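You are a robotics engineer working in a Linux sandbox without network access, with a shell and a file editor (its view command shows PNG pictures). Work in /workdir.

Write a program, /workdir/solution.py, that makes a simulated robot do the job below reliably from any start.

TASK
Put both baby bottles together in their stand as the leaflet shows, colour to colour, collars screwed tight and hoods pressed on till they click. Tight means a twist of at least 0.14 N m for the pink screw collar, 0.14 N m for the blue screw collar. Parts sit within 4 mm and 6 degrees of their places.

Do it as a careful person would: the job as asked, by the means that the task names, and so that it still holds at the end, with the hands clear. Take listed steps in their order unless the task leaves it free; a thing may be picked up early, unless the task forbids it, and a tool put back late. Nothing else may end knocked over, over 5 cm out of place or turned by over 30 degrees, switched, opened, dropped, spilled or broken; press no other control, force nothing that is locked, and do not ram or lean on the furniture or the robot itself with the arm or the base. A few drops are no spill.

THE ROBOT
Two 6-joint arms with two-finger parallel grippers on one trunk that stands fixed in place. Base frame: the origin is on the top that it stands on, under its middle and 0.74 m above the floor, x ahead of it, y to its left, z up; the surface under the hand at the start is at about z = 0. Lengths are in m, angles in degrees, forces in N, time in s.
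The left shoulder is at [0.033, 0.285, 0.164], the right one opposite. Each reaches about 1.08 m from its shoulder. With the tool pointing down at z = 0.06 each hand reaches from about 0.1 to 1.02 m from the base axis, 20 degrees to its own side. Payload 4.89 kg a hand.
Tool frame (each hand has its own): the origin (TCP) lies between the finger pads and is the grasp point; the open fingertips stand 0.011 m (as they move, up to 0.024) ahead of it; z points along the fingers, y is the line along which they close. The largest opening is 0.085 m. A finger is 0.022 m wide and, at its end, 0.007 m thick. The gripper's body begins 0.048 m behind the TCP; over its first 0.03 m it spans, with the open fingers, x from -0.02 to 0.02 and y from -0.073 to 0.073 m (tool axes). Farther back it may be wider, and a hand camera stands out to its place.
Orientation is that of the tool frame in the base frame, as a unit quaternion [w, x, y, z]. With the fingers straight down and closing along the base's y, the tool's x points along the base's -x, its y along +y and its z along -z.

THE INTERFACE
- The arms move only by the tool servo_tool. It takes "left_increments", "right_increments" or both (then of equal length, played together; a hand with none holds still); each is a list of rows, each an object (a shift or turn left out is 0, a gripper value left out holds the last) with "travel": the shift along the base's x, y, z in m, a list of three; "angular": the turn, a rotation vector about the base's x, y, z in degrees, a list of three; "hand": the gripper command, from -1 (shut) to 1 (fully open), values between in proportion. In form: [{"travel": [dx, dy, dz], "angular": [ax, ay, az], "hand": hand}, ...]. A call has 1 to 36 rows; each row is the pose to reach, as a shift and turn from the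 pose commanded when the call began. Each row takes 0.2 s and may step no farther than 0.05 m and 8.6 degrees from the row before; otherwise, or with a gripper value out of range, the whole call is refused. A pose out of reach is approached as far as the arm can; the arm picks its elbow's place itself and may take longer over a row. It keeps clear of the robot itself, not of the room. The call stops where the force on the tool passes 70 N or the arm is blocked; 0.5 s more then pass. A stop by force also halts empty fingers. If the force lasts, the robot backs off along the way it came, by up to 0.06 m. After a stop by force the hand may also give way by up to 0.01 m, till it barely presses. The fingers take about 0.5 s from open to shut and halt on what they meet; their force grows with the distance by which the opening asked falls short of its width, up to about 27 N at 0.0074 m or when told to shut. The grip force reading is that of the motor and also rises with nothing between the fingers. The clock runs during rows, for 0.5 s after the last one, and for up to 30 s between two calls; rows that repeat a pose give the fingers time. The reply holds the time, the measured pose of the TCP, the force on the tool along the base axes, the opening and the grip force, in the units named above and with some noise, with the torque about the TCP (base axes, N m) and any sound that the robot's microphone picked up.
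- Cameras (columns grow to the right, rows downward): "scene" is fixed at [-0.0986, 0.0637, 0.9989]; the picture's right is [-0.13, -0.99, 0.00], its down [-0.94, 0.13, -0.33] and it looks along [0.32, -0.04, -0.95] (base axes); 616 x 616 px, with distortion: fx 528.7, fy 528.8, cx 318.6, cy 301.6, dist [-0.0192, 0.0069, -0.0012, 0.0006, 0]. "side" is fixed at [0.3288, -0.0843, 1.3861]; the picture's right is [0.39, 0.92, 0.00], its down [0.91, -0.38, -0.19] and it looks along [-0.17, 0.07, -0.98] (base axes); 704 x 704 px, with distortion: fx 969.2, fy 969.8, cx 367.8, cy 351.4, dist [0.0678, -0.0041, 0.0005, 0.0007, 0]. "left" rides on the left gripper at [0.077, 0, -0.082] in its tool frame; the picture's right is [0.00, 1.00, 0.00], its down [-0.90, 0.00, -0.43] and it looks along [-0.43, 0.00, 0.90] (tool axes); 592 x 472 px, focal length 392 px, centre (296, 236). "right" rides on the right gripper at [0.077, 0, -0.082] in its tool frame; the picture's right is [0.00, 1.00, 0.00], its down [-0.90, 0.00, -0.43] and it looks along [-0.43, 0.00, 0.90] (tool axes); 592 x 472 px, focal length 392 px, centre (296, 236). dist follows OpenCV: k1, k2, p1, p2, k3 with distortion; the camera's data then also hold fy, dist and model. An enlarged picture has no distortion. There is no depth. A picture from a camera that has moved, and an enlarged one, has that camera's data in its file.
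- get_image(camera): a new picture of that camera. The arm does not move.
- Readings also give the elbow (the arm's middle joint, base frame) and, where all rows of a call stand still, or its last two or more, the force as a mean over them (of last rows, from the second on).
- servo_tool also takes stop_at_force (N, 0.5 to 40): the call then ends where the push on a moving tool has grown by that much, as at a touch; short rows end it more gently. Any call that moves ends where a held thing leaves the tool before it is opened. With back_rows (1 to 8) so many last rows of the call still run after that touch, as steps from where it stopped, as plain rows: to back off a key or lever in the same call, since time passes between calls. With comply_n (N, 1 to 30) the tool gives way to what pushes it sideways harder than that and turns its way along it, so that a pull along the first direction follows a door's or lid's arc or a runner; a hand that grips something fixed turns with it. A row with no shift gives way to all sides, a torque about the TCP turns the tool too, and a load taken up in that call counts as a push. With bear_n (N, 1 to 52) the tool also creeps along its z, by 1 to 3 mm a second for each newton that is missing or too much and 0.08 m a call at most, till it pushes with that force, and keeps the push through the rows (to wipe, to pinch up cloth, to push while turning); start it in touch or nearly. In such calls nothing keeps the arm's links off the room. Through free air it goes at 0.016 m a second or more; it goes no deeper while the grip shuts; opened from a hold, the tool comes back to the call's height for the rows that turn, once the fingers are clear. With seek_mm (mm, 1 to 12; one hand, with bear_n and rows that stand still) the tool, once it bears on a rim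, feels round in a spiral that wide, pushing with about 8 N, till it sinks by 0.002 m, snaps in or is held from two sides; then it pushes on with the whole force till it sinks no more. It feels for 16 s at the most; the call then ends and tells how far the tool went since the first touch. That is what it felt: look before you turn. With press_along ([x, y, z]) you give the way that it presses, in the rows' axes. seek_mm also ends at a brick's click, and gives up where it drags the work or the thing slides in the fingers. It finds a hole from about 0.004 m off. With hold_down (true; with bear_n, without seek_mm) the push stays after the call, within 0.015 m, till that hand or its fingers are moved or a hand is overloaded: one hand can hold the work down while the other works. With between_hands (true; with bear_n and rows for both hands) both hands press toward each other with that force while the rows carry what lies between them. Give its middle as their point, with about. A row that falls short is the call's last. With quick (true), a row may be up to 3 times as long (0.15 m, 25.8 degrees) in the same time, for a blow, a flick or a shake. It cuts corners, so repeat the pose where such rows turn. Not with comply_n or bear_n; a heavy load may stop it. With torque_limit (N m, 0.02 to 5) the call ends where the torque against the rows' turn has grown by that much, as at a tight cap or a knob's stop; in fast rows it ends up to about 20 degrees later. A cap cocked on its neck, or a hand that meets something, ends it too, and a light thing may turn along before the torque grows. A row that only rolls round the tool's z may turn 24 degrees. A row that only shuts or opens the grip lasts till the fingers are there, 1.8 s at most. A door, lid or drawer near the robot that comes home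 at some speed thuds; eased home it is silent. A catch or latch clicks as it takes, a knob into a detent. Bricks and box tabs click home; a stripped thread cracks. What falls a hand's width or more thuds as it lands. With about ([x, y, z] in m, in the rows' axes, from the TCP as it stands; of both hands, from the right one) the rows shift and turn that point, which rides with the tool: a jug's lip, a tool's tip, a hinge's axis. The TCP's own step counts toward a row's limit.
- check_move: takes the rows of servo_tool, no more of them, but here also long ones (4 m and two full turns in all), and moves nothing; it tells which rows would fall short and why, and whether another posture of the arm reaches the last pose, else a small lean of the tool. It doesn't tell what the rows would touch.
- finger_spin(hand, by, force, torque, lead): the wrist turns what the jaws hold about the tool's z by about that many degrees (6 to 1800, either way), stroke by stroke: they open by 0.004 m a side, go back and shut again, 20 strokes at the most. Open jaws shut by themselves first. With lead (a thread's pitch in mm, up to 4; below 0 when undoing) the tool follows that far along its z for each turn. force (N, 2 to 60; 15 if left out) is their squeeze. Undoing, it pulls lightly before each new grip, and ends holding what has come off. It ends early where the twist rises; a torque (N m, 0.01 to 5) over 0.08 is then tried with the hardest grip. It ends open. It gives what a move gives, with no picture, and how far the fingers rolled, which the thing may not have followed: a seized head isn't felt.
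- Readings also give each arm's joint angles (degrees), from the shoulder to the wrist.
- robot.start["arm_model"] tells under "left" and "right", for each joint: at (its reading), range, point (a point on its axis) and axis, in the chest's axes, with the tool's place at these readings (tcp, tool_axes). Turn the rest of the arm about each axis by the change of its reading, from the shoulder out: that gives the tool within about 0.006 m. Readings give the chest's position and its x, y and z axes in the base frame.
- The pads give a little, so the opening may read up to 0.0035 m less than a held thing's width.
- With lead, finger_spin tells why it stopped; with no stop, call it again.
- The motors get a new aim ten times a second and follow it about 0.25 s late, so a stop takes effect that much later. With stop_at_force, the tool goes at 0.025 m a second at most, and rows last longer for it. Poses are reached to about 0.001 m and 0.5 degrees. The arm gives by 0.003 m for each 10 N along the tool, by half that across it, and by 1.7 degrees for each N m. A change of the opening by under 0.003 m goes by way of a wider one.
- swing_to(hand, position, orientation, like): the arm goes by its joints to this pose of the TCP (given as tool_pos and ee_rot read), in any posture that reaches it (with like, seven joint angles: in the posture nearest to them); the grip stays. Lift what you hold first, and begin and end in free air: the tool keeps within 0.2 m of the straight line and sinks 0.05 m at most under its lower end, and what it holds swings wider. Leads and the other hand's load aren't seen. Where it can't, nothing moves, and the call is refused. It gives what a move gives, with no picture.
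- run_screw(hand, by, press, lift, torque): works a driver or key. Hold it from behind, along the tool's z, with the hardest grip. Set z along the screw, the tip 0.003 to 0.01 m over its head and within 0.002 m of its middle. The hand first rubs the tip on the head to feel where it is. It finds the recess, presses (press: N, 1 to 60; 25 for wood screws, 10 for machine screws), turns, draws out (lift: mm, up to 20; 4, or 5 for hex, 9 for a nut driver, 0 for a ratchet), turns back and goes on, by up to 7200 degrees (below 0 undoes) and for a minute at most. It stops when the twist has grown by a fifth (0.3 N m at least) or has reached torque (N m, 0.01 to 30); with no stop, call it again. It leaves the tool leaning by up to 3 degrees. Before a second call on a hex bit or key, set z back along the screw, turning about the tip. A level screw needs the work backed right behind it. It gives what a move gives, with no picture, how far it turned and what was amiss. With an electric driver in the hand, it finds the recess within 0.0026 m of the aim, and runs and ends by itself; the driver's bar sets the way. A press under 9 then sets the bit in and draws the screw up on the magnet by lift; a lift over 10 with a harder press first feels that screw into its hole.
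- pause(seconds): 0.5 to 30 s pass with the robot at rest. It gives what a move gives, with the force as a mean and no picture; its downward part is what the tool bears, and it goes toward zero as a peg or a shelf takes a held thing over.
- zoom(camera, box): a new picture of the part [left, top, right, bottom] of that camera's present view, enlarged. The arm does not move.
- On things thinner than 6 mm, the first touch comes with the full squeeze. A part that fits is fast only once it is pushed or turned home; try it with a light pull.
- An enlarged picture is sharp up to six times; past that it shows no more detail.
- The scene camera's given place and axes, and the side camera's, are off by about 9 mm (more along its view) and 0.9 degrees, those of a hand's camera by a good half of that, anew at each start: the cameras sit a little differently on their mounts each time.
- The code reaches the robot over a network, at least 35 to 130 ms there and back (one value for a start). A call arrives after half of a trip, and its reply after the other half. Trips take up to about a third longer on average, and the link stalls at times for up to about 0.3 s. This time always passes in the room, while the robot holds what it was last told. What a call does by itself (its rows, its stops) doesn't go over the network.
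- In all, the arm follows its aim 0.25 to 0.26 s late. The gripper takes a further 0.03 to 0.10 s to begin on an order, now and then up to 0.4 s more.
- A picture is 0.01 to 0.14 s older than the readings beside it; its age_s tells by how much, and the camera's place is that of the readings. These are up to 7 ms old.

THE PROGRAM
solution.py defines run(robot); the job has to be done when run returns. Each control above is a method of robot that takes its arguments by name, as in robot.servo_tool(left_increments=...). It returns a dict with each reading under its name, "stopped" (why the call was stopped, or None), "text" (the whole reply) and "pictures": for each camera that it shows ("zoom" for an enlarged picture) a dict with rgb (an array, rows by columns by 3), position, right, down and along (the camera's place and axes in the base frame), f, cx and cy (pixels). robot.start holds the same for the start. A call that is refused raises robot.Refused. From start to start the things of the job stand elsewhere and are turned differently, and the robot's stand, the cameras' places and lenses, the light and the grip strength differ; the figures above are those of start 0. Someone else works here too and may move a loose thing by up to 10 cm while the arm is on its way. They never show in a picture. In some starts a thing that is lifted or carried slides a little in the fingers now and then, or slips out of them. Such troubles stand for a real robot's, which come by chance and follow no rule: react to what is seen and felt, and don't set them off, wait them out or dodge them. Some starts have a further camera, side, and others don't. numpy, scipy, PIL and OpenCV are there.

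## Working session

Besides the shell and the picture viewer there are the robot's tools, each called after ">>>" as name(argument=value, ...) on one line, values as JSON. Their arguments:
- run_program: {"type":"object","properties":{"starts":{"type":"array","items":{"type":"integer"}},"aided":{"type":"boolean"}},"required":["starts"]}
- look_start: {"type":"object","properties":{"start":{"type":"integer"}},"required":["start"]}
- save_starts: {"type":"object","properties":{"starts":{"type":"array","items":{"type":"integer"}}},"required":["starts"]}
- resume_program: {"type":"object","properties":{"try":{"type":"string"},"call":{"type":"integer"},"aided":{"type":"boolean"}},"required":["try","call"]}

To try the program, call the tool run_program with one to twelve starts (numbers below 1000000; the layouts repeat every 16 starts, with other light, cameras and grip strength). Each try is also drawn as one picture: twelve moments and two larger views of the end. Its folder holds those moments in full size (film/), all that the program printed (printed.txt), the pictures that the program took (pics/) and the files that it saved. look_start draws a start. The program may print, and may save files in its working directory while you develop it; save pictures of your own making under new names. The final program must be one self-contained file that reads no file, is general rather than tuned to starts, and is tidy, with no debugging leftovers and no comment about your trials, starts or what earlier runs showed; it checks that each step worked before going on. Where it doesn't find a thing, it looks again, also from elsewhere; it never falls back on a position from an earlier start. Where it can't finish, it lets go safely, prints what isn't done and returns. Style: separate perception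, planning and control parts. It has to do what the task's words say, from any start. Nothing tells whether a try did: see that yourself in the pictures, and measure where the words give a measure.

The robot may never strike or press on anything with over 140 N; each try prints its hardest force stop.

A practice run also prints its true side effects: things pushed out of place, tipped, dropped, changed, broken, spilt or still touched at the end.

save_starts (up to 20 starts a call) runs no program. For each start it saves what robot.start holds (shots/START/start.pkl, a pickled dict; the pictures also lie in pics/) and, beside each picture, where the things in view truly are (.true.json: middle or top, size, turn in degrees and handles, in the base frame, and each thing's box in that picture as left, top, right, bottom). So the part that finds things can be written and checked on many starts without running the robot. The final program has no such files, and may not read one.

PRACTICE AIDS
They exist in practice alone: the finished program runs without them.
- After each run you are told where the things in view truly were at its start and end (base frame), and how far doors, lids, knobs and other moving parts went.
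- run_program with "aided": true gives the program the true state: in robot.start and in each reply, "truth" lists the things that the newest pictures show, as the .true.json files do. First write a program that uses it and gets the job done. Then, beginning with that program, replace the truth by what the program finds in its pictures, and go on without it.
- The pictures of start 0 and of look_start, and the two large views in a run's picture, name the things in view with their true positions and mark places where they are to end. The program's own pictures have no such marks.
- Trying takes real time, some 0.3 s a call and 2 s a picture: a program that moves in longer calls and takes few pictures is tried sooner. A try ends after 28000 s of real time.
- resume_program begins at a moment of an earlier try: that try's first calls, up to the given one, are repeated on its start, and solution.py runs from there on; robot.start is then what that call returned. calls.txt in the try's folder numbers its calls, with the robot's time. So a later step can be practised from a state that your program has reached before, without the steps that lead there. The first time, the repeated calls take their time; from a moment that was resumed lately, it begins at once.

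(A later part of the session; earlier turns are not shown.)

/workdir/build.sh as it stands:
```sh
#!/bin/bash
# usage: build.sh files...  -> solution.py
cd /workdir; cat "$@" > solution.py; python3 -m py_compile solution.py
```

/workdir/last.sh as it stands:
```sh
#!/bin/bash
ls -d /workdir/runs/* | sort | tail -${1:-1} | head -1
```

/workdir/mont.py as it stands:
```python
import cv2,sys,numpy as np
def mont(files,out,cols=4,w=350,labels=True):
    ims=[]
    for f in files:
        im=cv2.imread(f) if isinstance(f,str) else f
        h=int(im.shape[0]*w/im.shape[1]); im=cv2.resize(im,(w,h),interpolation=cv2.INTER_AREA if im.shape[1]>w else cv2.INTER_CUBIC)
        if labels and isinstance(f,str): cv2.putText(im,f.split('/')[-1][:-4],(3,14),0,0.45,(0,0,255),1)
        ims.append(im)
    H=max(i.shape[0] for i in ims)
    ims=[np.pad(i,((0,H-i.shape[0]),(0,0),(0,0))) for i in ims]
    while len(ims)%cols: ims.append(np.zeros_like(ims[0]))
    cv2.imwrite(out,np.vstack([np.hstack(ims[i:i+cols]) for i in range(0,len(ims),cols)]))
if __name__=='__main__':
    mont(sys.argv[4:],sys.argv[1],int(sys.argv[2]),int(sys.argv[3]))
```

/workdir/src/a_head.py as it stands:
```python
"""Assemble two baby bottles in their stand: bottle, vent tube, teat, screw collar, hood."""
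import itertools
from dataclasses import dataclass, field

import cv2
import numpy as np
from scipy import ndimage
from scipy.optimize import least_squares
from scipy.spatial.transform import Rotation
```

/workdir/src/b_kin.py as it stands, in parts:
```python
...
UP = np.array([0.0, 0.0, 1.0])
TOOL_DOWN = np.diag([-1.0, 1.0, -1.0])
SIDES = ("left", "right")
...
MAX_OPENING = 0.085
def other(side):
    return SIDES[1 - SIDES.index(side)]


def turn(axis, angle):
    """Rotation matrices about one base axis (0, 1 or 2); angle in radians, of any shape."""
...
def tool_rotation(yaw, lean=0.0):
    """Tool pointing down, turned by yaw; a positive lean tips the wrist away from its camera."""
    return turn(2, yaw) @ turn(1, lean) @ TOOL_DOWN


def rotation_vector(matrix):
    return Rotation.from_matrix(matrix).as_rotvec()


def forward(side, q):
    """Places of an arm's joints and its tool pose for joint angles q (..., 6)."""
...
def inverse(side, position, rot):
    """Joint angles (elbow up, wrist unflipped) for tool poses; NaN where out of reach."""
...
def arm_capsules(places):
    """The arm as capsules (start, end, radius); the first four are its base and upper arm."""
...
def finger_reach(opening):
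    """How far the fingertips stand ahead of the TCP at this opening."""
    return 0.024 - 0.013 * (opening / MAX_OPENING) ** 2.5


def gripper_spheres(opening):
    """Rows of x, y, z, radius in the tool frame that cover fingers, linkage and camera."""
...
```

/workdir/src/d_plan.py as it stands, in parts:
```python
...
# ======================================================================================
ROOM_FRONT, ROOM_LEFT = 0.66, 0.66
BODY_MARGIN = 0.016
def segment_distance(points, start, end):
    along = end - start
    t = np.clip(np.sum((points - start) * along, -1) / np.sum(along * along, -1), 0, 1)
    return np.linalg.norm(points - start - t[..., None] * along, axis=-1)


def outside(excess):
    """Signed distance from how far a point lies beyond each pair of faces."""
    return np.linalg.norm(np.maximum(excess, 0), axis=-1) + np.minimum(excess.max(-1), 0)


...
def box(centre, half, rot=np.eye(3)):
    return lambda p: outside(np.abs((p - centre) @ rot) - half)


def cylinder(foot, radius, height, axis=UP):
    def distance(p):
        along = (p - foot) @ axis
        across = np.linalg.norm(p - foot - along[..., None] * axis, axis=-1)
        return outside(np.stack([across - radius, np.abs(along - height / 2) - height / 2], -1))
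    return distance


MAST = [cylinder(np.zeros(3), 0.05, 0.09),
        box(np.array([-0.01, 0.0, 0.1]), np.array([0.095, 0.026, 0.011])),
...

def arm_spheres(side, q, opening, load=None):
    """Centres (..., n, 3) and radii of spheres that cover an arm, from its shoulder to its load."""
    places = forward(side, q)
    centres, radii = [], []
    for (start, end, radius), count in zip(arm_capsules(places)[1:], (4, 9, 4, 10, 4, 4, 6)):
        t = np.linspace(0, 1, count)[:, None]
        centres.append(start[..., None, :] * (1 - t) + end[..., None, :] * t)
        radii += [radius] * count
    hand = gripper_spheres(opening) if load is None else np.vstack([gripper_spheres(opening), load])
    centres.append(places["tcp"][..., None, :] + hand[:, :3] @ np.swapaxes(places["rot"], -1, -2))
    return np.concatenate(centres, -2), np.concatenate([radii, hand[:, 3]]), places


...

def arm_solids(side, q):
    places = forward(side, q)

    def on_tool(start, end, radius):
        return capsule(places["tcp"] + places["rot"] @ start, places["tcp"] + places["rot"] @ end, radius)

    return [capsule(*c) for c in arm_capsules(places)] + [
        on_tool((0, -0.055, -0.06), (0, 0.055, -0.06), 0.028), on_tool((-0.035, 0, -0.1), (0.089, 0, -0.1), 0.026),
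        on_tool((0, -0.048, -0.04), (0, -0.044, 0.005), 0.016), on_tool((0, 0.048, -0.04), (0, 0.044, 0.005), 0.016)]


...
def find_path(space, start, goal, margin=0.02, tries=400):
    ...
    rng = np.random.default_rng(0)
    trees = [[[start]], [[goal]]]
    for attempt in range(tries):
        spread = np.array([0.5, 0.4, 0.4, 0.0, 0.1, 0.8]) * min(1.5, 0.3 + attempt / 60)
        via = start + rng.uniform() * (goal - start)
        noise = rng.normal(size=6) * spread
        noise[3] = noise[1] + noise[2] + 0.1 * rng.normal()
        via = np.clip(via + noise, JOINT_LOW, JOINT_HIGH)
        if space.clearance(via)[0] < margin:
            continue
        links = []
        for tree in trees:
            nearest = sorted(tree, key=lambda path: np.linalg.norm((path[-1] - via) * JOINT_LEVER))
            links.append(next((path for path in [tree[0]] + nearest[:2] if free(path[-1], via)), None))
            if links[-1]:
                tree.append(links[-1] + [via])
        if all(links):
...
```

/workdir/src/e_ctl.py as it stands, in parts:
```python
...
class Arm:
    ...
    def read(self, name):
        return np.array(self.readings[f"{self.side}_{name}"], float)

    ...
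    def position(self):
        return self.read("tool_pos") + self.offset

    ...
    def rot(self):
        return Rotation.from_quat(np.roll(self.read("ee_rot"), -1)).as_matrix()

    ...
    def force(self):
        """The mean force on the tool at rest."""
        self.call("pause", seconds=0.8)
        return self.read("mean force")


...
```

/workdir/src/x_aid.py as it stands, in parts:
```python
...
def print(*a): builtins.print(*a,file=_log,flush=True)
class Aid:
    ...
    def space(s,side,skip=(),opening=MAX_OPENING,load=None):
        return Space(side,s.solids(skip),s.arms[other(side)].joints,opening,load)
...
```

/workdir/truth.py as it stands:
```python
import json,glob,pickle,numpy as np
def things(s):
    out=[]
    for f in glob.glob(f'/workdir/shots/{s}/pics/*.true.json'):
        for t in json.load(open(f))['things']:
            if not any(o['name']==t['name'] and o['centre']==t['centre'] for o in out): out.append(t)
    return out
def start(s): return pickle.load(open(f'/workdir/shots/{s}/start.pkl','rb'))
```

```bash
cd /workdir; python3 -c "
from truth import *; from geo import *
np.set_printoptions(precision=3,suppress=True,linewidth=200)
for s in range(16,32):
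    A=things(s);B=things(s-16); st=start(s)
    d=max(min(np.linalg.norm(np.subtract(a['centre'],b['centre'])) for b in B if b['name']==a['name']) for a in A if any(b['name']==a['name'] for b in B))
    print(s,len(A),round(d,3),list(st['pictures']),st['pictures']['scene']['position'],st['left_tool_pos'],st['pictures']['left']['f'])
P=lambda s,c:start(s)['pictures'][c]
print('left wall foot',onz(P(0,'scene'),[(106,560)],-0.74),onz(P(1,'scene'),[(760-616,560)],-0.74),onz(P(8,'scene'),[(143,560)],-0.74),onz(P(15,'scene'),[(758-616,1200-616)],-0.74))
for s in (1,8,15): print(onz(P(s,'scene'),[{1:(766-616,440),8:(153,420),15:(771-616,1060-616)}[s]],-0.66))
"; python3 mont.py view/m.png 4 380 $(for i in 16 17 20 21 22 26 29 31; do echo shots/$i/pics/000_scene.png; done)
```

```text
16 13 0.0 ['scene', 'right', 'left', 'side'] [-0.1    0.005  0.826] [0.51, 0.2336, 0.3055] 392.2
17 13 0.0 ['scene', 'right', 'left', 'side'] [-0.096 -0.004  0.829] [0.5182, 0.2151, 0.2709] 392.2
18 13 0.0 ['scene', 'right', 'left', 'side'] [-0.1   -0.001  0.826] [0.5085, 0.2371, 0.3131] 392.2
19 13 0.0 ['scene', 'right', 'left', 'side'] [-0.095  0.001  0.83 ] [0.5161, 0.22, 0.3374] 392.2
20 13 0.0 ['scene', 'right', 'left', 'side'] [ 0.432 -0.774  0.618] [0.5099, 0.2341, 0.3097] 392.2
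21 13 0.0 ['scene', 'right', 'left', 'side'] [ 0.267 -0.723  0.663] [0.4745, 0.2998, 0.3384] 392.2
22 13 0.0 ['scene', 'right', 'left', 'side'] [0.368 0.519 0.939] [0.5837, 0.3066, 0.2755] 392.2
23 13 0.0 ['scene', 'right', 'left', 'side'] [ 0.339 -0.775  0.604] [0.5124, 0.2283, 0.3067] 392.2
24 13 0.001 ['scene', 'right', 'left', 'side'] [-0.031 -0.015  1.076] [0.5798, 0.1687, 0.3446] 392.2
25 13 0.0 ['scene', 'right', 'left', 'side'] [ 0.319 -0.499  0.917] [0.4579, 0.3243, 0.259] 392.2
26 13 0.0 ['scene', 'right', 'left', 'side'] [-0.957 -1.244  1.495] [0.544, 0.1379, 0.2984] 392.2
27 13 0.0 ['scene', 'right', 'left', 'side'] [-0.093  0.003  0.831] [0.525, 0.198, 0.3154] 392.2
28 13 0.0 ['scene', 'right', 'left', 'side'] [ 0.389 -0.709  0.754] [0.5406, 0.2911, 0.2999] 392.2
29 12 0.0 ['scene', 'right', 'left', 'side'] [ 0.284 -0.732  0.806] [0.497, 0.2603, 0.2986] 392.2
30 13 0.0 ['scene', 'right', 'left', 'side'] [-0.1    0.001  0.826] [0.593, 0.2904, 0.2892] 392.2
31 13 0.0 ['scene', 'right', 'left', 'side'] [ 0.163 -1.036  0.925] [0.5769, 0.2906, 0.3022] 392.2
left wall foot [[-0.234  0.725 -0.74 ]] [[-0.589  0.711 -0.74 ]] [[-0.73   0.738 -0.74 ]] [[-0.627  0.723 -0.74 ]]
[[-0.14   0.719 -0.66 ]]
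[[-0.166  0.775 -0.66 ]]
[[-0.108  0.75  -0.66 ]]
```

View /workdir/view/m.png

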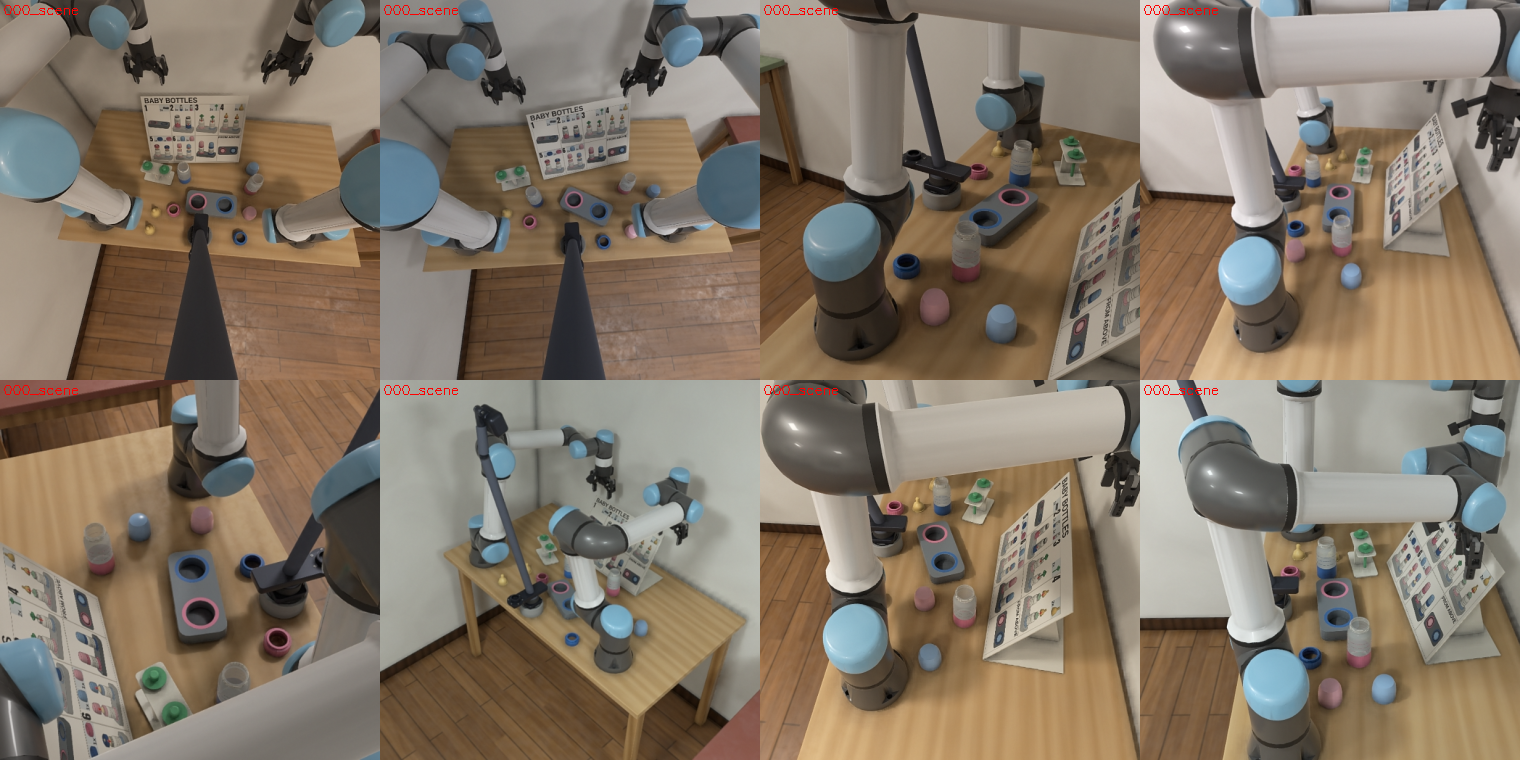

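```bash
cd /workdir; cat > src/b2_parts.py <<'E'
# ======================================================================================
# The things of the job
# ======================================================================================
@dataclass(frozen=True)
class Shape:
    """A body of revolution; heights count from its foot."""
    bulk: tuple        # cylinders (radius, bottom, top) that contain it
    width: float       # what the fingers read when they hold it
    floor: float       # the fingers stay above this height
    bite: float        # how far from the fingertips its axis crosses the pads
    rests: float       # height of its foot where it waits
    seat: float        # height of its foot once it is put on
    engage: float      # how far it slides down over what is beneath it

    @property
    def height(self):
        return self.bulk[-1][2]

    @property
    def radius(self):
        return max(radius for radius, _, _ in self.bulk)


SHAPES = {
    "bottle": Shape(((0.029, 0.0, 0.106), (0.0235, 0.106, 0.122)), 0.058, 0.068, 0.016, 0.0, 0.010, 0.026),
    "vent": Shape(((0.004, 0.0, 0.062), (0.022, 0.062, 0.070), (0.009, 0.070, 0.084)),
                  0.0166, 0.0715, 0.006, 0.016, 0.064, 0.068),
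    "teat": Shape(((0.022, 0.0, 0.003), (0.018, 0.003, 0.024), (0.008, 0.024, 0.047)),
                  0.034, 0.0035, 0.006, 0.0, 0.134, 0.014),
    "collar": Shape(((0.028, 0.0, 0.026),), 0.056, 0.003, 0.010, 0.0, 0.127, 0.054),
    "hood": Shape(((0.0275, 0.0, 0.051),), 0.055, 0.004, 0.012, 0.0, 0.140, 0.041),
}
ORDER = ("bottle", "vent", "teat", "collar", "hood")
COLOURS = ("pink", "blue")
STAND_HALF = np.array([0.108, 0.05, 0.018])
STAND_TOP, WELL_SPACING = 0.036, 0.116
RACK_HALF = np.array([0.066, 0.036, 0.039])
LEAFLET_WIDTH, LEAFLET_DEPTH, LEAFLET_HEIGHT = 0.42, 0.193, 0.265


@dataclass(eq=False)
class Part:
    kind: str
    colour: str
    foot: np.ndarray
    axis: np.ndarray = field(default_factory=UP.copy)
    well: str = None

    @property
    def shape(self):
        return SHAPES[self.kind]

    @property
    def name(self):
        return f"{self.colour} {self.kind}"

    def solids(self):
        return [cylinder(self.foot + bottom * self.axis, radius, top - bottom, self.axis)
                for radius, bottom, top in self.shape.bulk]


@dataclass
class World:
    """Where things were last seen. Rack and leaflet are given as (x, y, yaw)."""
    wells: dict = field(default_factory=dict)
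    parts: list = field(default_factory=list)
    rack: np.ndarray = None
    leaflet: np.ndarray = None

    def stack(self, colour):
        return [part for part in self.parts if part.well == colour]

    def solids(self, without=()):
        solids = [solid for part in self.parts if part not in without for solid in part.solids()]
        if self.wells:
            pink, blue = (self.wells[colour] for colour in COLOURS)
            yaw = np.arctan2(*(blue - pink)[1::-1])
            solids.append(box((pink + blue) / 2 + STAND_HALF[2] * UP, STAND_HALF, turn(2, yaw)))
        if self.rack is not None:
            solids.append(box(np.array([*self.rack[:2], RACK_HALF[2]]), RACK_HALF, turn(2, self.rack[2])))
        if self.leaflet is not None:
            solids.append(leaflet_solid(self.leaflet))
        return solids


E
python3 - <<'E'
s=open('/workdir/src/d_plan.py').read()
s=s.replace("ROOM_FRONT, ROOM_LEFT = 0.66, 0.66","ROOM_FRONT, ROOM_LEFT = 0.65, 0.70")
s=s.replace('''MAST = [cylinder''','''def leaflet_solid(pose):
    """The leaning leaflet and all behind it; pose is the middle of its lower edge and its yaw."""
    slope = np.array([-LEAFLET_HEIGHT, 0.0, LEAFLET_DEPTH]) / np.hypot(LEAFLET_HEIGHT, LEAFLET_DEPTH)

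    def distance(p):
        local = (p - [*pose[:2], 0.0]) @ turn(2, pose[2])
        return np.maximum(local @ slope, outside(np.stack([
            -local[..., 0], np.abs(local[..., 1]) - LEAFLET_WIDTH / 2, local[..., 2] - LEAFLET_HEIGHT], -1)))
    return distance


MAST = [cylinder''')
i=s.index("def arm_spheres"); j=s.index("def arm_solids")
s=s[:i]+'''SPHERES_PER_CAPSULE = (4, 9, 4, 10, 4, 4, 6)


class Body:
    """One arm in many postures q, covered by spheres from its shoulder to what it carries."""

    def __init__(self, side, q, opening=MAX_OPENING, load=None):
        self.side, self.shape = side, np.shape(q)[:-1]
        q = np.reshape(q, (-1, 6))
        self.valid = np.all(np.isfinite(q), -1)
        places = forward(side, q[self.valid])
        self.capsules = arm_capsules(places)
        centres, radii = [], []
        for (start, end, radius), count in zip(self.capsules[1:], SPHERES_PER_CAPSULE):
            t = np.linspace(0, 1, count)[:, None]
            centres.append(start[:, None] * (1 - t) + end[:, None] * t)
            radii += [radius] * count
        hand = gripper_spheres(opening) if load is None else np.vstack([gripper_spheres(opening), load])
        centres.append(places["tcp"][:, None] + hand[:, :3] @ np.swapaxes(places["rot"], 1, 2))
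        self.centres = np.concatenate(centres, 1)
        self.radii = np.concatenate([radii, hand[:, 3]])
        self.works_low = np.concatenate([np.zeros(len(radii), bool), hand[:, 2] > -0.02])

    def least(self, distances):
        gaps = np.full(len(self.valid), -1.0)
        gaps[self.valid] = (distances - self.radii).min(-1, initial=1.0)
        return gaps.reshape(self.shape)

    def gap_to_room(self, solids):
        """Least distance to walls, table, mast, the arm's own base and the given solids."""
        p = self.centres
        gap = np.minimum(ROOM_FRONT - p[..., 0], ROOM_LEFT - p[..., 1])
        gap = np.minimum(gap, p[..., 2] + 0.05 * self.works_low)
        for solid in solids + MAST:
            gap = np.minimum(gap, solid(p))
        wrist = sum(SPHERES_PER_CAPSULE[:5])
        for start, end, radius in self.capsules[:3]:
            own = segment_distance(p[:, wrist:], start[:, None], end[:, None]) - radius
            gap[:, wrist:] = np.minimum(gap[:, wrist:], own - BODY_MARGIN)
        return self.least(gap)

    def gap_to_arm(self, other_q):
        gaps = [solid(self.centres) for solid in arm_solids(other(self.side), other_q)]
        return self.least(np.min(gaps, 0) - BODY_MARGIN)


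@dataclass
class Space:
    """What one arm has to keep clear of, and the shape of its hand meanwhile."""
    side: str
    solids: list
    other_q: np.ndarray
    opening: float = MAX_OPENING
    load: np.ndarray = None

    def clearance(self, q):
        body = Body(self.side, q, self.opening, self.load)
        return np.minimum(body.gap_to_room(self.solids), body.gap_to_arm(self.other_q))


'''+s[j:]
s=s.replace("if space.clearance(via)[0] < margin:","if space.clearance(via) < margin:")
open('/workdir/src/d_plan.py','w').write(s)
E
cat > tw.py <<'E'
from core import *
from truth import *
def true_world(T):
    W=World()
    for t in T:
        n=t['name']; c=np.array(t['centre'],float); y=np.radians(t['yaw'])
        if n=='bottle stand':
            d=np.array([np.cos(y),np.sin(y),0])*0.058; c[2]=0; W.wells={'pink':c-d,'blue':c+d}
        elif n=='leaflet':
            y+=np.pi/2; W.leaflet=np.array([c[0]-0.0965*np.cos(y),c[1]-0.0965*np.sin(y),y])
        elif n=='draining rack': W.rack=np.array([c[0],c[1],y])
        else:
            kind={'baby':'bottle','vent':'vent','teat':'teat','collar':'collar','hood':'hood'}
            k=next(v for a,v in kind.items() if a in n)
            col=n.split()[0] if k!='teat' else 'yellow'
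            W.parts.append(Part(k,col,np.array([c[0],c[1],t['foot_top_z'][0]])))
    return W
def layout(s):
    T=things(s)
    if len(T)<13: T=things(s+16)
    return true_world(T)
E
cat > feas.py <<'E'
from tw import *
import time
np.set_printoptions(precision=3,suppress=True,linewidth=200)
YAWS=np.radians(np.arange(-180,180,10))
def grasp_pose(shape,foot,yaw,lean):
    R=tool_rotation(yaw,lean+0*yaw)
    z=shape.floor+shape.bite*np.cos(lean)+0.011*abs(np.sin(lean))
    return foot+z*UP-R[...,:,2]*(finger_reach(shape.width)-shape.bite),R
def park(pan,lift,elbow): return np.radians([pan,lift,elbow,lift+elbow,90,pan])
PARKS=[park(-20,-15,105),park(-80,-15,75),park(75,-25,75)]
for s in range(16):
    W=layout(s); out=[]
    for kind in ORDER:
        for p in [p for p in W.parts if p.kind==kind]:
            res=[]
            for side in (('left','right') if p.foot[1]>0 else ('right','left')):
                best=None
                for lean in (0,10,-10,20,-20,30,40,50):
                    P,R=grasp_pose(p.shape,p.foot,YAWS,np.radians(lean)); op=min(0.085,p.shape.width+0.02)
                    g=-1
                    for way in ([UP+0*P] if kind=='vent' else [UP+0*P,-R[:,:,2]]):
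                        q=inverse(side,np.array([P+d*way for d in (0,0.025,0.05,0.075)]),R)
                        b=Body(side,q,op); g0=b.gap_to_room(W.solids([p]))
                        g=max(g,max(np.minimum(g0,b.gap_to_arm(k)).min(0).max() for k in PARKS))
                    if best is None or g>best[1]: best=(lean,g)
                    if g>0.009: break
                res.append(best)
                if best[1]>0.009 and abs(best[0])<=20: break
            out.append(kind[0]+' '+'/'.join(f'{l}:{g*1000:.0f}' for l,g in res))
        W.parts=[p for p in W.parts if p.kind!=kind]
        if kind=='bottle':
            W.parts+=[Part('bottle',c,W.wells[c]+0.01*UP) for c in COLOURS]
    print(s,' | '.join(out))
E
cat > mkcore.sh <<'E'
cd /workdir; cat src/a_head.py src/b_kin.py src/b2_parts.py src/d_plan.py src/e_ctl.py > core.py
E
sh mkcore.sh; time python3 feas.py
```

```text
0 b 0:58 | b 0:41 | v 0:10 | v 0:10 | t 10:14 | t 10:23 | c 0:28 | c 10:36 | h 10:13 | h 0:44
1 b 0:47 | b 0:70 | v 0:10 | v 0:10 | t 40:15/-20:13 | t 20:18 | c 10:43 | c 0:21 | h 20:21 | h -20:17
2 b 0:76 | b 0:79 | v 0:10 | v 0:10 | t 20:38 | t -10:10 | c 0:21 | c 10:36 | h 10:11 | h 30:10/0:21
3 b 0:63 | b 0:62 | v 0:10 | v 0:10 | t 30:22/0:11 | t 20:25 | c 0:13 | c 0:13 | h 10:19 | h 20:10
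4 b 0:43 | b 0:53 | v 0:10 | v 0:10 | t 40:21/-20:17 | t 40:21/0:12 | c 0:11 | c 20:9 | h 30:19/0:11 | h 0:9
5 b 0:64 | b 0:44 | v 0:10 | v 0:10 | t 20:33 | t 40:4/0:18 | c 10:38 | c 0:31 | h 20:41 | h 10:33
6 b 0:60 | b 0:56 | v 0:10 | v 0:10 | t 20:18 | t 10:13 | c 0:13 | c 0:11 | h 20:13 | h 10:33
7 b 0:41 | b 0:56 | v 10:11 | v 0:10 | t 20:17 | t 10:17 | c 10:43 | c 0:36 | h 20:24 | h 20:22
8 b 0:58 | b 0:41 | v 0:10 | v 0:10 | t 20:17 | t 20:10 | c 10:43 | c 20:12 | h 30:18/0:10 | h 0:44
9 b 0:80 | b 0:42 | v 0:10 | v 0:10 | t 10:26 | t -20:18 | c 0:17 | c 0:33 | h 10:44 | h 0:44
10 b 0:75 | b 0:71 | v 0:10 | v 0:10 | t 20:40 | t 10:28 | c 0:36 | c 20:26 | h 10:13 | h 20:34
11 b 0:49 | b 0:60 | v 0:10 | v 0:10 | t -20:18 | t 10:27 | c 10:43 | c 20:31 | h 30:-2/-20:16 | h 10:10
12 b 0:54 | b 0:48 | v 0:10 | v 0:10 | t 40:20/-20:15 | t -20:10 | c 0:21 | c 20:15 | h 10:19 | h 0:27
13 b 0:57 | b 0:56 | v 0:10 | v 0:10 | t 10:24 | t 30:17/-10:16 | c 0:15 | c 10:19 | h 10:31 | h 30:10/-10:14
14 b 0:70 | b 0:49 | v 0:10 | v 0:10 | t 20:33 | t 40:16/0:25 | c 0:28 | c 20:22 | h 30:14/-10:20 | h 10:18
15 b 0:66 | b 0:45 | v 0:10 | v 0:10 | t -20:18 | t 30:11/0:22 | c 0:9 | c 10:41 | h -20:17 | h 10:44
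real	0m26.949s
user	0m26.743s
sys	0m0.224s
```

```bash
cd /workdir; cat > feas2.py <<'E'
from tw import *
np.set_printoptions(precision=3,suppress=True,linewidth=200)
YAWS=np.radians(np.arange(-180,180,5)); SY=np.radians(np.arange(-180,180,10))
for s in range(16):
    W=layout(s); W.parts=[p for p in W.parts if p.kind=='hood']
    for c in COLOURS:
        for k in ORDER[:4]: W.parts.append(Part(k,c,W.wells[c]+SHAPES[k].seat*UP,well=c))
    out=[]
    for c in COLOURS:
        w=W.wells[c]; sol=W.solids(W.stack(c))
        for side in SIDES:
            C=[]
            for lean in (-80,-70,-60,-50,60,70,80,90):
                for z in (0.06,0.075,0.09):
                    R=tool_rotation(YAWS,np.radians(lean)+0*YAWS); p=w+z*UP-0.004*R[:,:,2]
                    q=inverse(side,np.array([p-d*R[:,:,2] for d in (0,0.03,0.06)]),R)
                    g=Body(side,q,0.08).gap_to_room(sol).min(0)
                    C+=[(g[i],lean,z,np.degrees(YAWS[i]),q[0,i]) for i in np.nonzero(g>0.006)[0]]
            sb=Body(other(side),inverse(other(side),w+0.149*UP,tool_rotation(SY,0*SY)),0.068); g0=sb.gap_to_room(sol)
            best=(-1,0)
            for g,lean,z,yaw,q in C[::max(1,len(C)//150)]:
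                gg=np.minimum(g0,sb.gap_to_arm(q)+0.008)
                win=np.min([np.roll(gg,k) for k in range(-3,4)],0); sc=min(g,win.max())
                if sc>best[0]: best=(sc,lean,z,yaw,int((gg>0.006).sum())*10)
            out.append(f'{c[0]}{side[0]} n{len(C)} '+(f'{best[0]*1000:.0f}mm l{best[1]} z{best[2]} y{best[3]:.0f} r{best[4]}' if len(best)>2 else '-'))
    print(s,' | '.join(out))
E
time python3 feas2.py
```

```text
0 pl n131 11mm l-60 z0.06 y165 r190 | pr n148 11mm l-60 z0.06 y-155 r180 | bl n281 13mm l80 z0.075 y-65 r190 | br n201 15mm l80 z0.075 y-25 r180
1 pl n151 11mm l-60 z0.06 y-125 r180 | pr n237 11mm l-60 z0.06 y145 r180 | bl n225 17mm l80 z0.075 y-45 r200 | br n177 18mm l90 z0.09 y-40 r220
2 pl n187 11mm l-60 z0.06 y-180 r180 | pr n152 11mm l-60 z0.06 y-180 r180 | bl n279 11mm l-60 z0.06 y-175 r180 | br n211 13mm l80 z0.075 y-50 r160
3 pl n279 17mm l80 z0.075 y55 r180 | pr n327 11mm l-60 z0.06 y-160 r170 | bl n245 11mm l-60 z0.06 y160 r170 | br n200 11mm l-60 z0.06 y135 r180
4 pl n216 14mm l80 z0.075 y15 r180 | pr n290 11mm l-60 z0.06 y165 r180 | bl n259 11mm l-60 z0.06 y175 r200 | br n187 17mm l80 z0.075 y-40 r160
5 pl n89 11mm l-60 z0.06 y-155 r180 | pr n203 10mm l-60 z0.06 y-155 r180 | bl n261 12mm l80 z0.075 y-65 r180 | br n191 17mm l80 z0.075 y-60 r160
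6 pl n148 11mm l-60 z0.06 y160 r170 | pr n255 11mm l-60 z0.06 y165 r180 | bl n266 12mm l80 z0.075 y-40 r180 | br n235 18mm l90 z0.09 y-25 r260
7 pl n87 11mm l-60 z0.06 y-160 r170 | pr n64 11mm l-60 z0.06 y-165 r190 | bl n197 7mm l70 z0.06 y-70 r130 | br n101 12mm l80 z0.06 y-60 r200
8 pl n111 11mm l-60 z0.06 y-160 r160 | pr n217 11mm l-60 z0.06 y170 r170 | bl n292 11mm l-60 z0.06 y-170 r160 | br n254 16mm l80 z0.075 y-60 r160
9 pl n107 11mm l-60 z0.06 y-170 r180 | pr n249 11mm l-60 z0.06 y-170 r180 | bl n200 11mm l-60 z0.06 y155 r180 | br n200 13mm l80 z0.075 y-35 r180
10 pl n266 12mm l80 z0.075 y40 r160 | pr n255 11mm l-60 z0.06 y-170 r180 | bl n257 16mm l80 z0.075 y-40 r180 | br n198 18mm l90 z0.09 y-35 r240
11 pl n123 11mm l-60 z0.06 y-160 r170 | pr n165 11mm l-60 z0.06 y-155 r180 | bl n247 7mm l70 z0.06 y-70 r130 | br n125 15mm l80 z0.075 y-65 r180
12 pl n181 11mm l-60 z0.06 y165 r180 | pr n309 11mm l-60 z0.06 y-175 r200 | bl n207 11mm l-60 z0.06 y150 r170 | br n153 18mm l90 z0.09 y-35 r260
13 pl n59 11mm l-60 z0.06 y-170 r180 | pr n110 11mm l-60 z0.06 y-170 r180 | bl n252 11mm l-60 z0.06 y-150 r160 | br n171 16mm l80 z0.075 y-65 r180
14 pl n115 12mm l80 z0.075 y25 r180 | pr n182 11mm l-60 z0.06 y-155 r180 | bl n342 11mm l-60 z0.06 y-145 r180 | br n239 18mm l90 z0.09 y-75 r260
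15 pl n91 11mm l-60 z0.06 y175 r190 | pr n208 11mm l-60 z0.06 y175 r190 | bl n323 11mm l-60 z0.06 y150 r160 | br n223 17mm l80 z0.075 y-65 r180
real	1m4.892s
user	1m2.888s
sys	0m2.172s
```

```bash
cd /workdir; cat > src/x8.py <<'E'
def run(robot):
    A=Aid(robot); L=A.arms['left']
    cmd=L.position.copy()
    def mv(d,n=1,rep=1,tag='',**o):
        nonlocal cmd
        rows=[{'travel':list(np.array(d,float)*(i+1)/n)} for i in range(n)]; L.rows(rows+rows[-1:]*rep,**o); cmd=cmd+d
        print(tag,d,np.round((L.position-cmd)*1000,1),np.round(np.degrees(rotation_vector(L.rot@TOOL_DOWN.T)),2))
    mv(np.array([0.25,0.05,0.3])-cmd,12)
    for k in range(2): mv([0,0,0],tag='zero')
    for k in range(3): mv([0,0,0.0001],tag='tiny')
    for k in range(3): mv([0.0005,0,0],tag='small')
    for k in range(4): mv([0,0,0.02*(-1)**k],2,tag='updown')
    for k in range(3): mv([0,0,0.02*(-1)**k],2,rep=6,tag='updown long')
    for k in range(4): mv([0,0,-0.01],4,rep=1,tag='guard',stop_at_force=3)
    L.force(); print('pause',np.round((L.position-cmd)*1000,1))
    for k in range(4): mv(list(np.round(-(L.position-cmd)*0.999,5)),tag='corr')
E
./build.sh src/a_head.py src/b_kin.py src/b2_parts.py src/d_plan.py src/e_ctl.py src/x_aid.py src/x8.py
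```

```text
(no output)
```

>>> run_program(starts=[2], aided=true)

```text
start 2: the program ran to its end; ended at 33 s after 25 calls; force stops 0; side effects: none; picture: runs/014_start2/film.png
truly, at the start (base frame, m): bottle stand middle [0.157, -0.064, 0.018], turned -82.0 degrees; pink baby bottle middle [0.28, -0.186, 0.061], turned -111.0 degrees; green vent tube middle [0.304, 0.304, 0.058], turned -87.0 degrees; bottle teat middle [0.061, 0.227, 0.024], turned -127.0 degrees; blue baby bottle middle [0.219, 0.139, 0.061], turned -102.0 degrees; green vent tube middle [0.308, 0.228, 0.058], turned -87.0 degrees; bottle teat middle [0.208, 0.26, 0.024], turned -120.0 degrees; pink screw collar middle [0.035, 0.146, 0.013], turned -80.0 degrees; pink bottle hood middle [0.143, -0.233, 0.026], turned -96.0 degrees; blue screw collar middle [0.031, -0.165, 0.013], turned -122.0 degrees; blue bottle hood middle [0.172, -0.317, 0.026], turned -59.0 degrees; leaflet middle [0.453, -0.047, 0.133], turned -92.0 degrees; draining rack middle [0.306, 0.266, 0.039], turned -87.0 degrees
truly, at the end (base frame, m): bottle stand middle [0.157, -0.064, 0.018], turned -82.0 degrees; pink baby bottle middle [0.28, -0.186, 0.061], turned -111.0 degrees; green vent tube middle [0.304, 0.304, 0.058], turned -87.0 degrees; bottle teat middle [0.061, 0.227, 0.024], turned -127.0 degrees; blue baby bottle middle [0.219, 0.139, 0.061], turned -102.0 degrees; green vent tube middle [0.308, 0.228, 0.058], turned -87.0 degrees; bottle teat middle [0.208, 0.26, 0.024], turned -120.0 degrees; pink screw collar middle [0.035, 0.146, 0.013], turned -80.0 degrees; pink bottle hood middle [0.143, -0.233, 0.026], turned -96.0 degrees; blue screw collar middle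 [0.031, -0.165, 0.013], turned -122.0 degrees; blue bottle hood middle [0.172, -0.317, 0.026], turned -59.0 degrees; leaflet middle [0.453, -0.047, 0.133], turned -92.0 degrees; draining rack middle [0.306, 0.266, 0.039], turned -87.0 degrees
```

```bash
cd /workdir; d=$(./last.sh); cut -c1-200 $d/log.txt | sed 's/np.float64//g'
```

```text
 [-0.2595 -0.1851  0.0115] [-0.8 -0.   0.2] [ 0.   -0.11  0.  ]
zero [0, 0, 0] [-0.6  0.2  0.1] [0. 0. 0.]
zero [0, 0, 0] [-0.6  0.2  0.1] [0. 0. 0.]
tiny [0, 0, 0.0001] [-0.6  0.2  0. ] [0. 0. 0.]
tiny [0, 0, 0.0001] [-0.6  0.2 -0.1] [0. 0. 0.]
tiny [0, 0, 0.0001] [-0.6  0.2 -0.2] [0. 0. 0.]
small [0.0005, 0, 0] [ 0.   0.2 -0.4] [0. 0. 0.]
small [0.0005, 0, 0] [-0.5  0.2 -0.3] [0. 0. 0.]
small [0.0005, 0, 0] [-0.1  0.5 -0.1] [0. 0. 0.]
updown [0, 0, 0.02] [ 0.8 -0.6 -0.5] [0. 0. 0.]
updown [0, 0, -0.02] [ 0.9 -1.3  0.1] [0. 0. 0.]
updown [0, 0, 0.02] [ 1.2 -0.3 -0.3] [0. 0. 0.]
updown [0, 0, -0.02] [ 0.4 -1.6 -0.4] [0. 0. 0.]
updown long [0, 0, 0.02] [-0.8 -1.3 -0.4] [0. 0. 0.]
updown long [0, 0, -0.02] [ 0.2 -0.1  0.2] [0. 0. 0.]
updown long [0, 0, 0.02] [-0.5 -0.8 -0.7] [0. 0. 0.]
guard [0, 0, -0.01] [ 0.2  0.6 -0.6] [0. 0. 0.]
guard [0, 0, -0.01] [-0.5 -0.3 -0.1] [0. 0. 0.]
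guard [0, 0, -0.01] [ 0.3 -0.3 -0.6] [0. 0. 0.]
guard [0, 0, -0.01] [-0.4 -0.5 -0.2] [0. 0. 0.]
pause [-0.4 -0.5 -0.1]
corr [(0.0004), (0.0005), (0.0001)] [-1.2  0.1 -0.4] [0. 0. 0.]
corr [(0.0012), (-0.0001), (0.0004)] [-0.5  0.1 -0.7] [0. 0. 0.]
corr [(0.0005), (-0.0001), (0.0007)] [-0.1  0.2 -0.6] [0. 0. 0.]
corr [(0.0001), (-0.0002), (0.0006)] [-0.1  0.7 -0.3] [0. 0. 0.]
```

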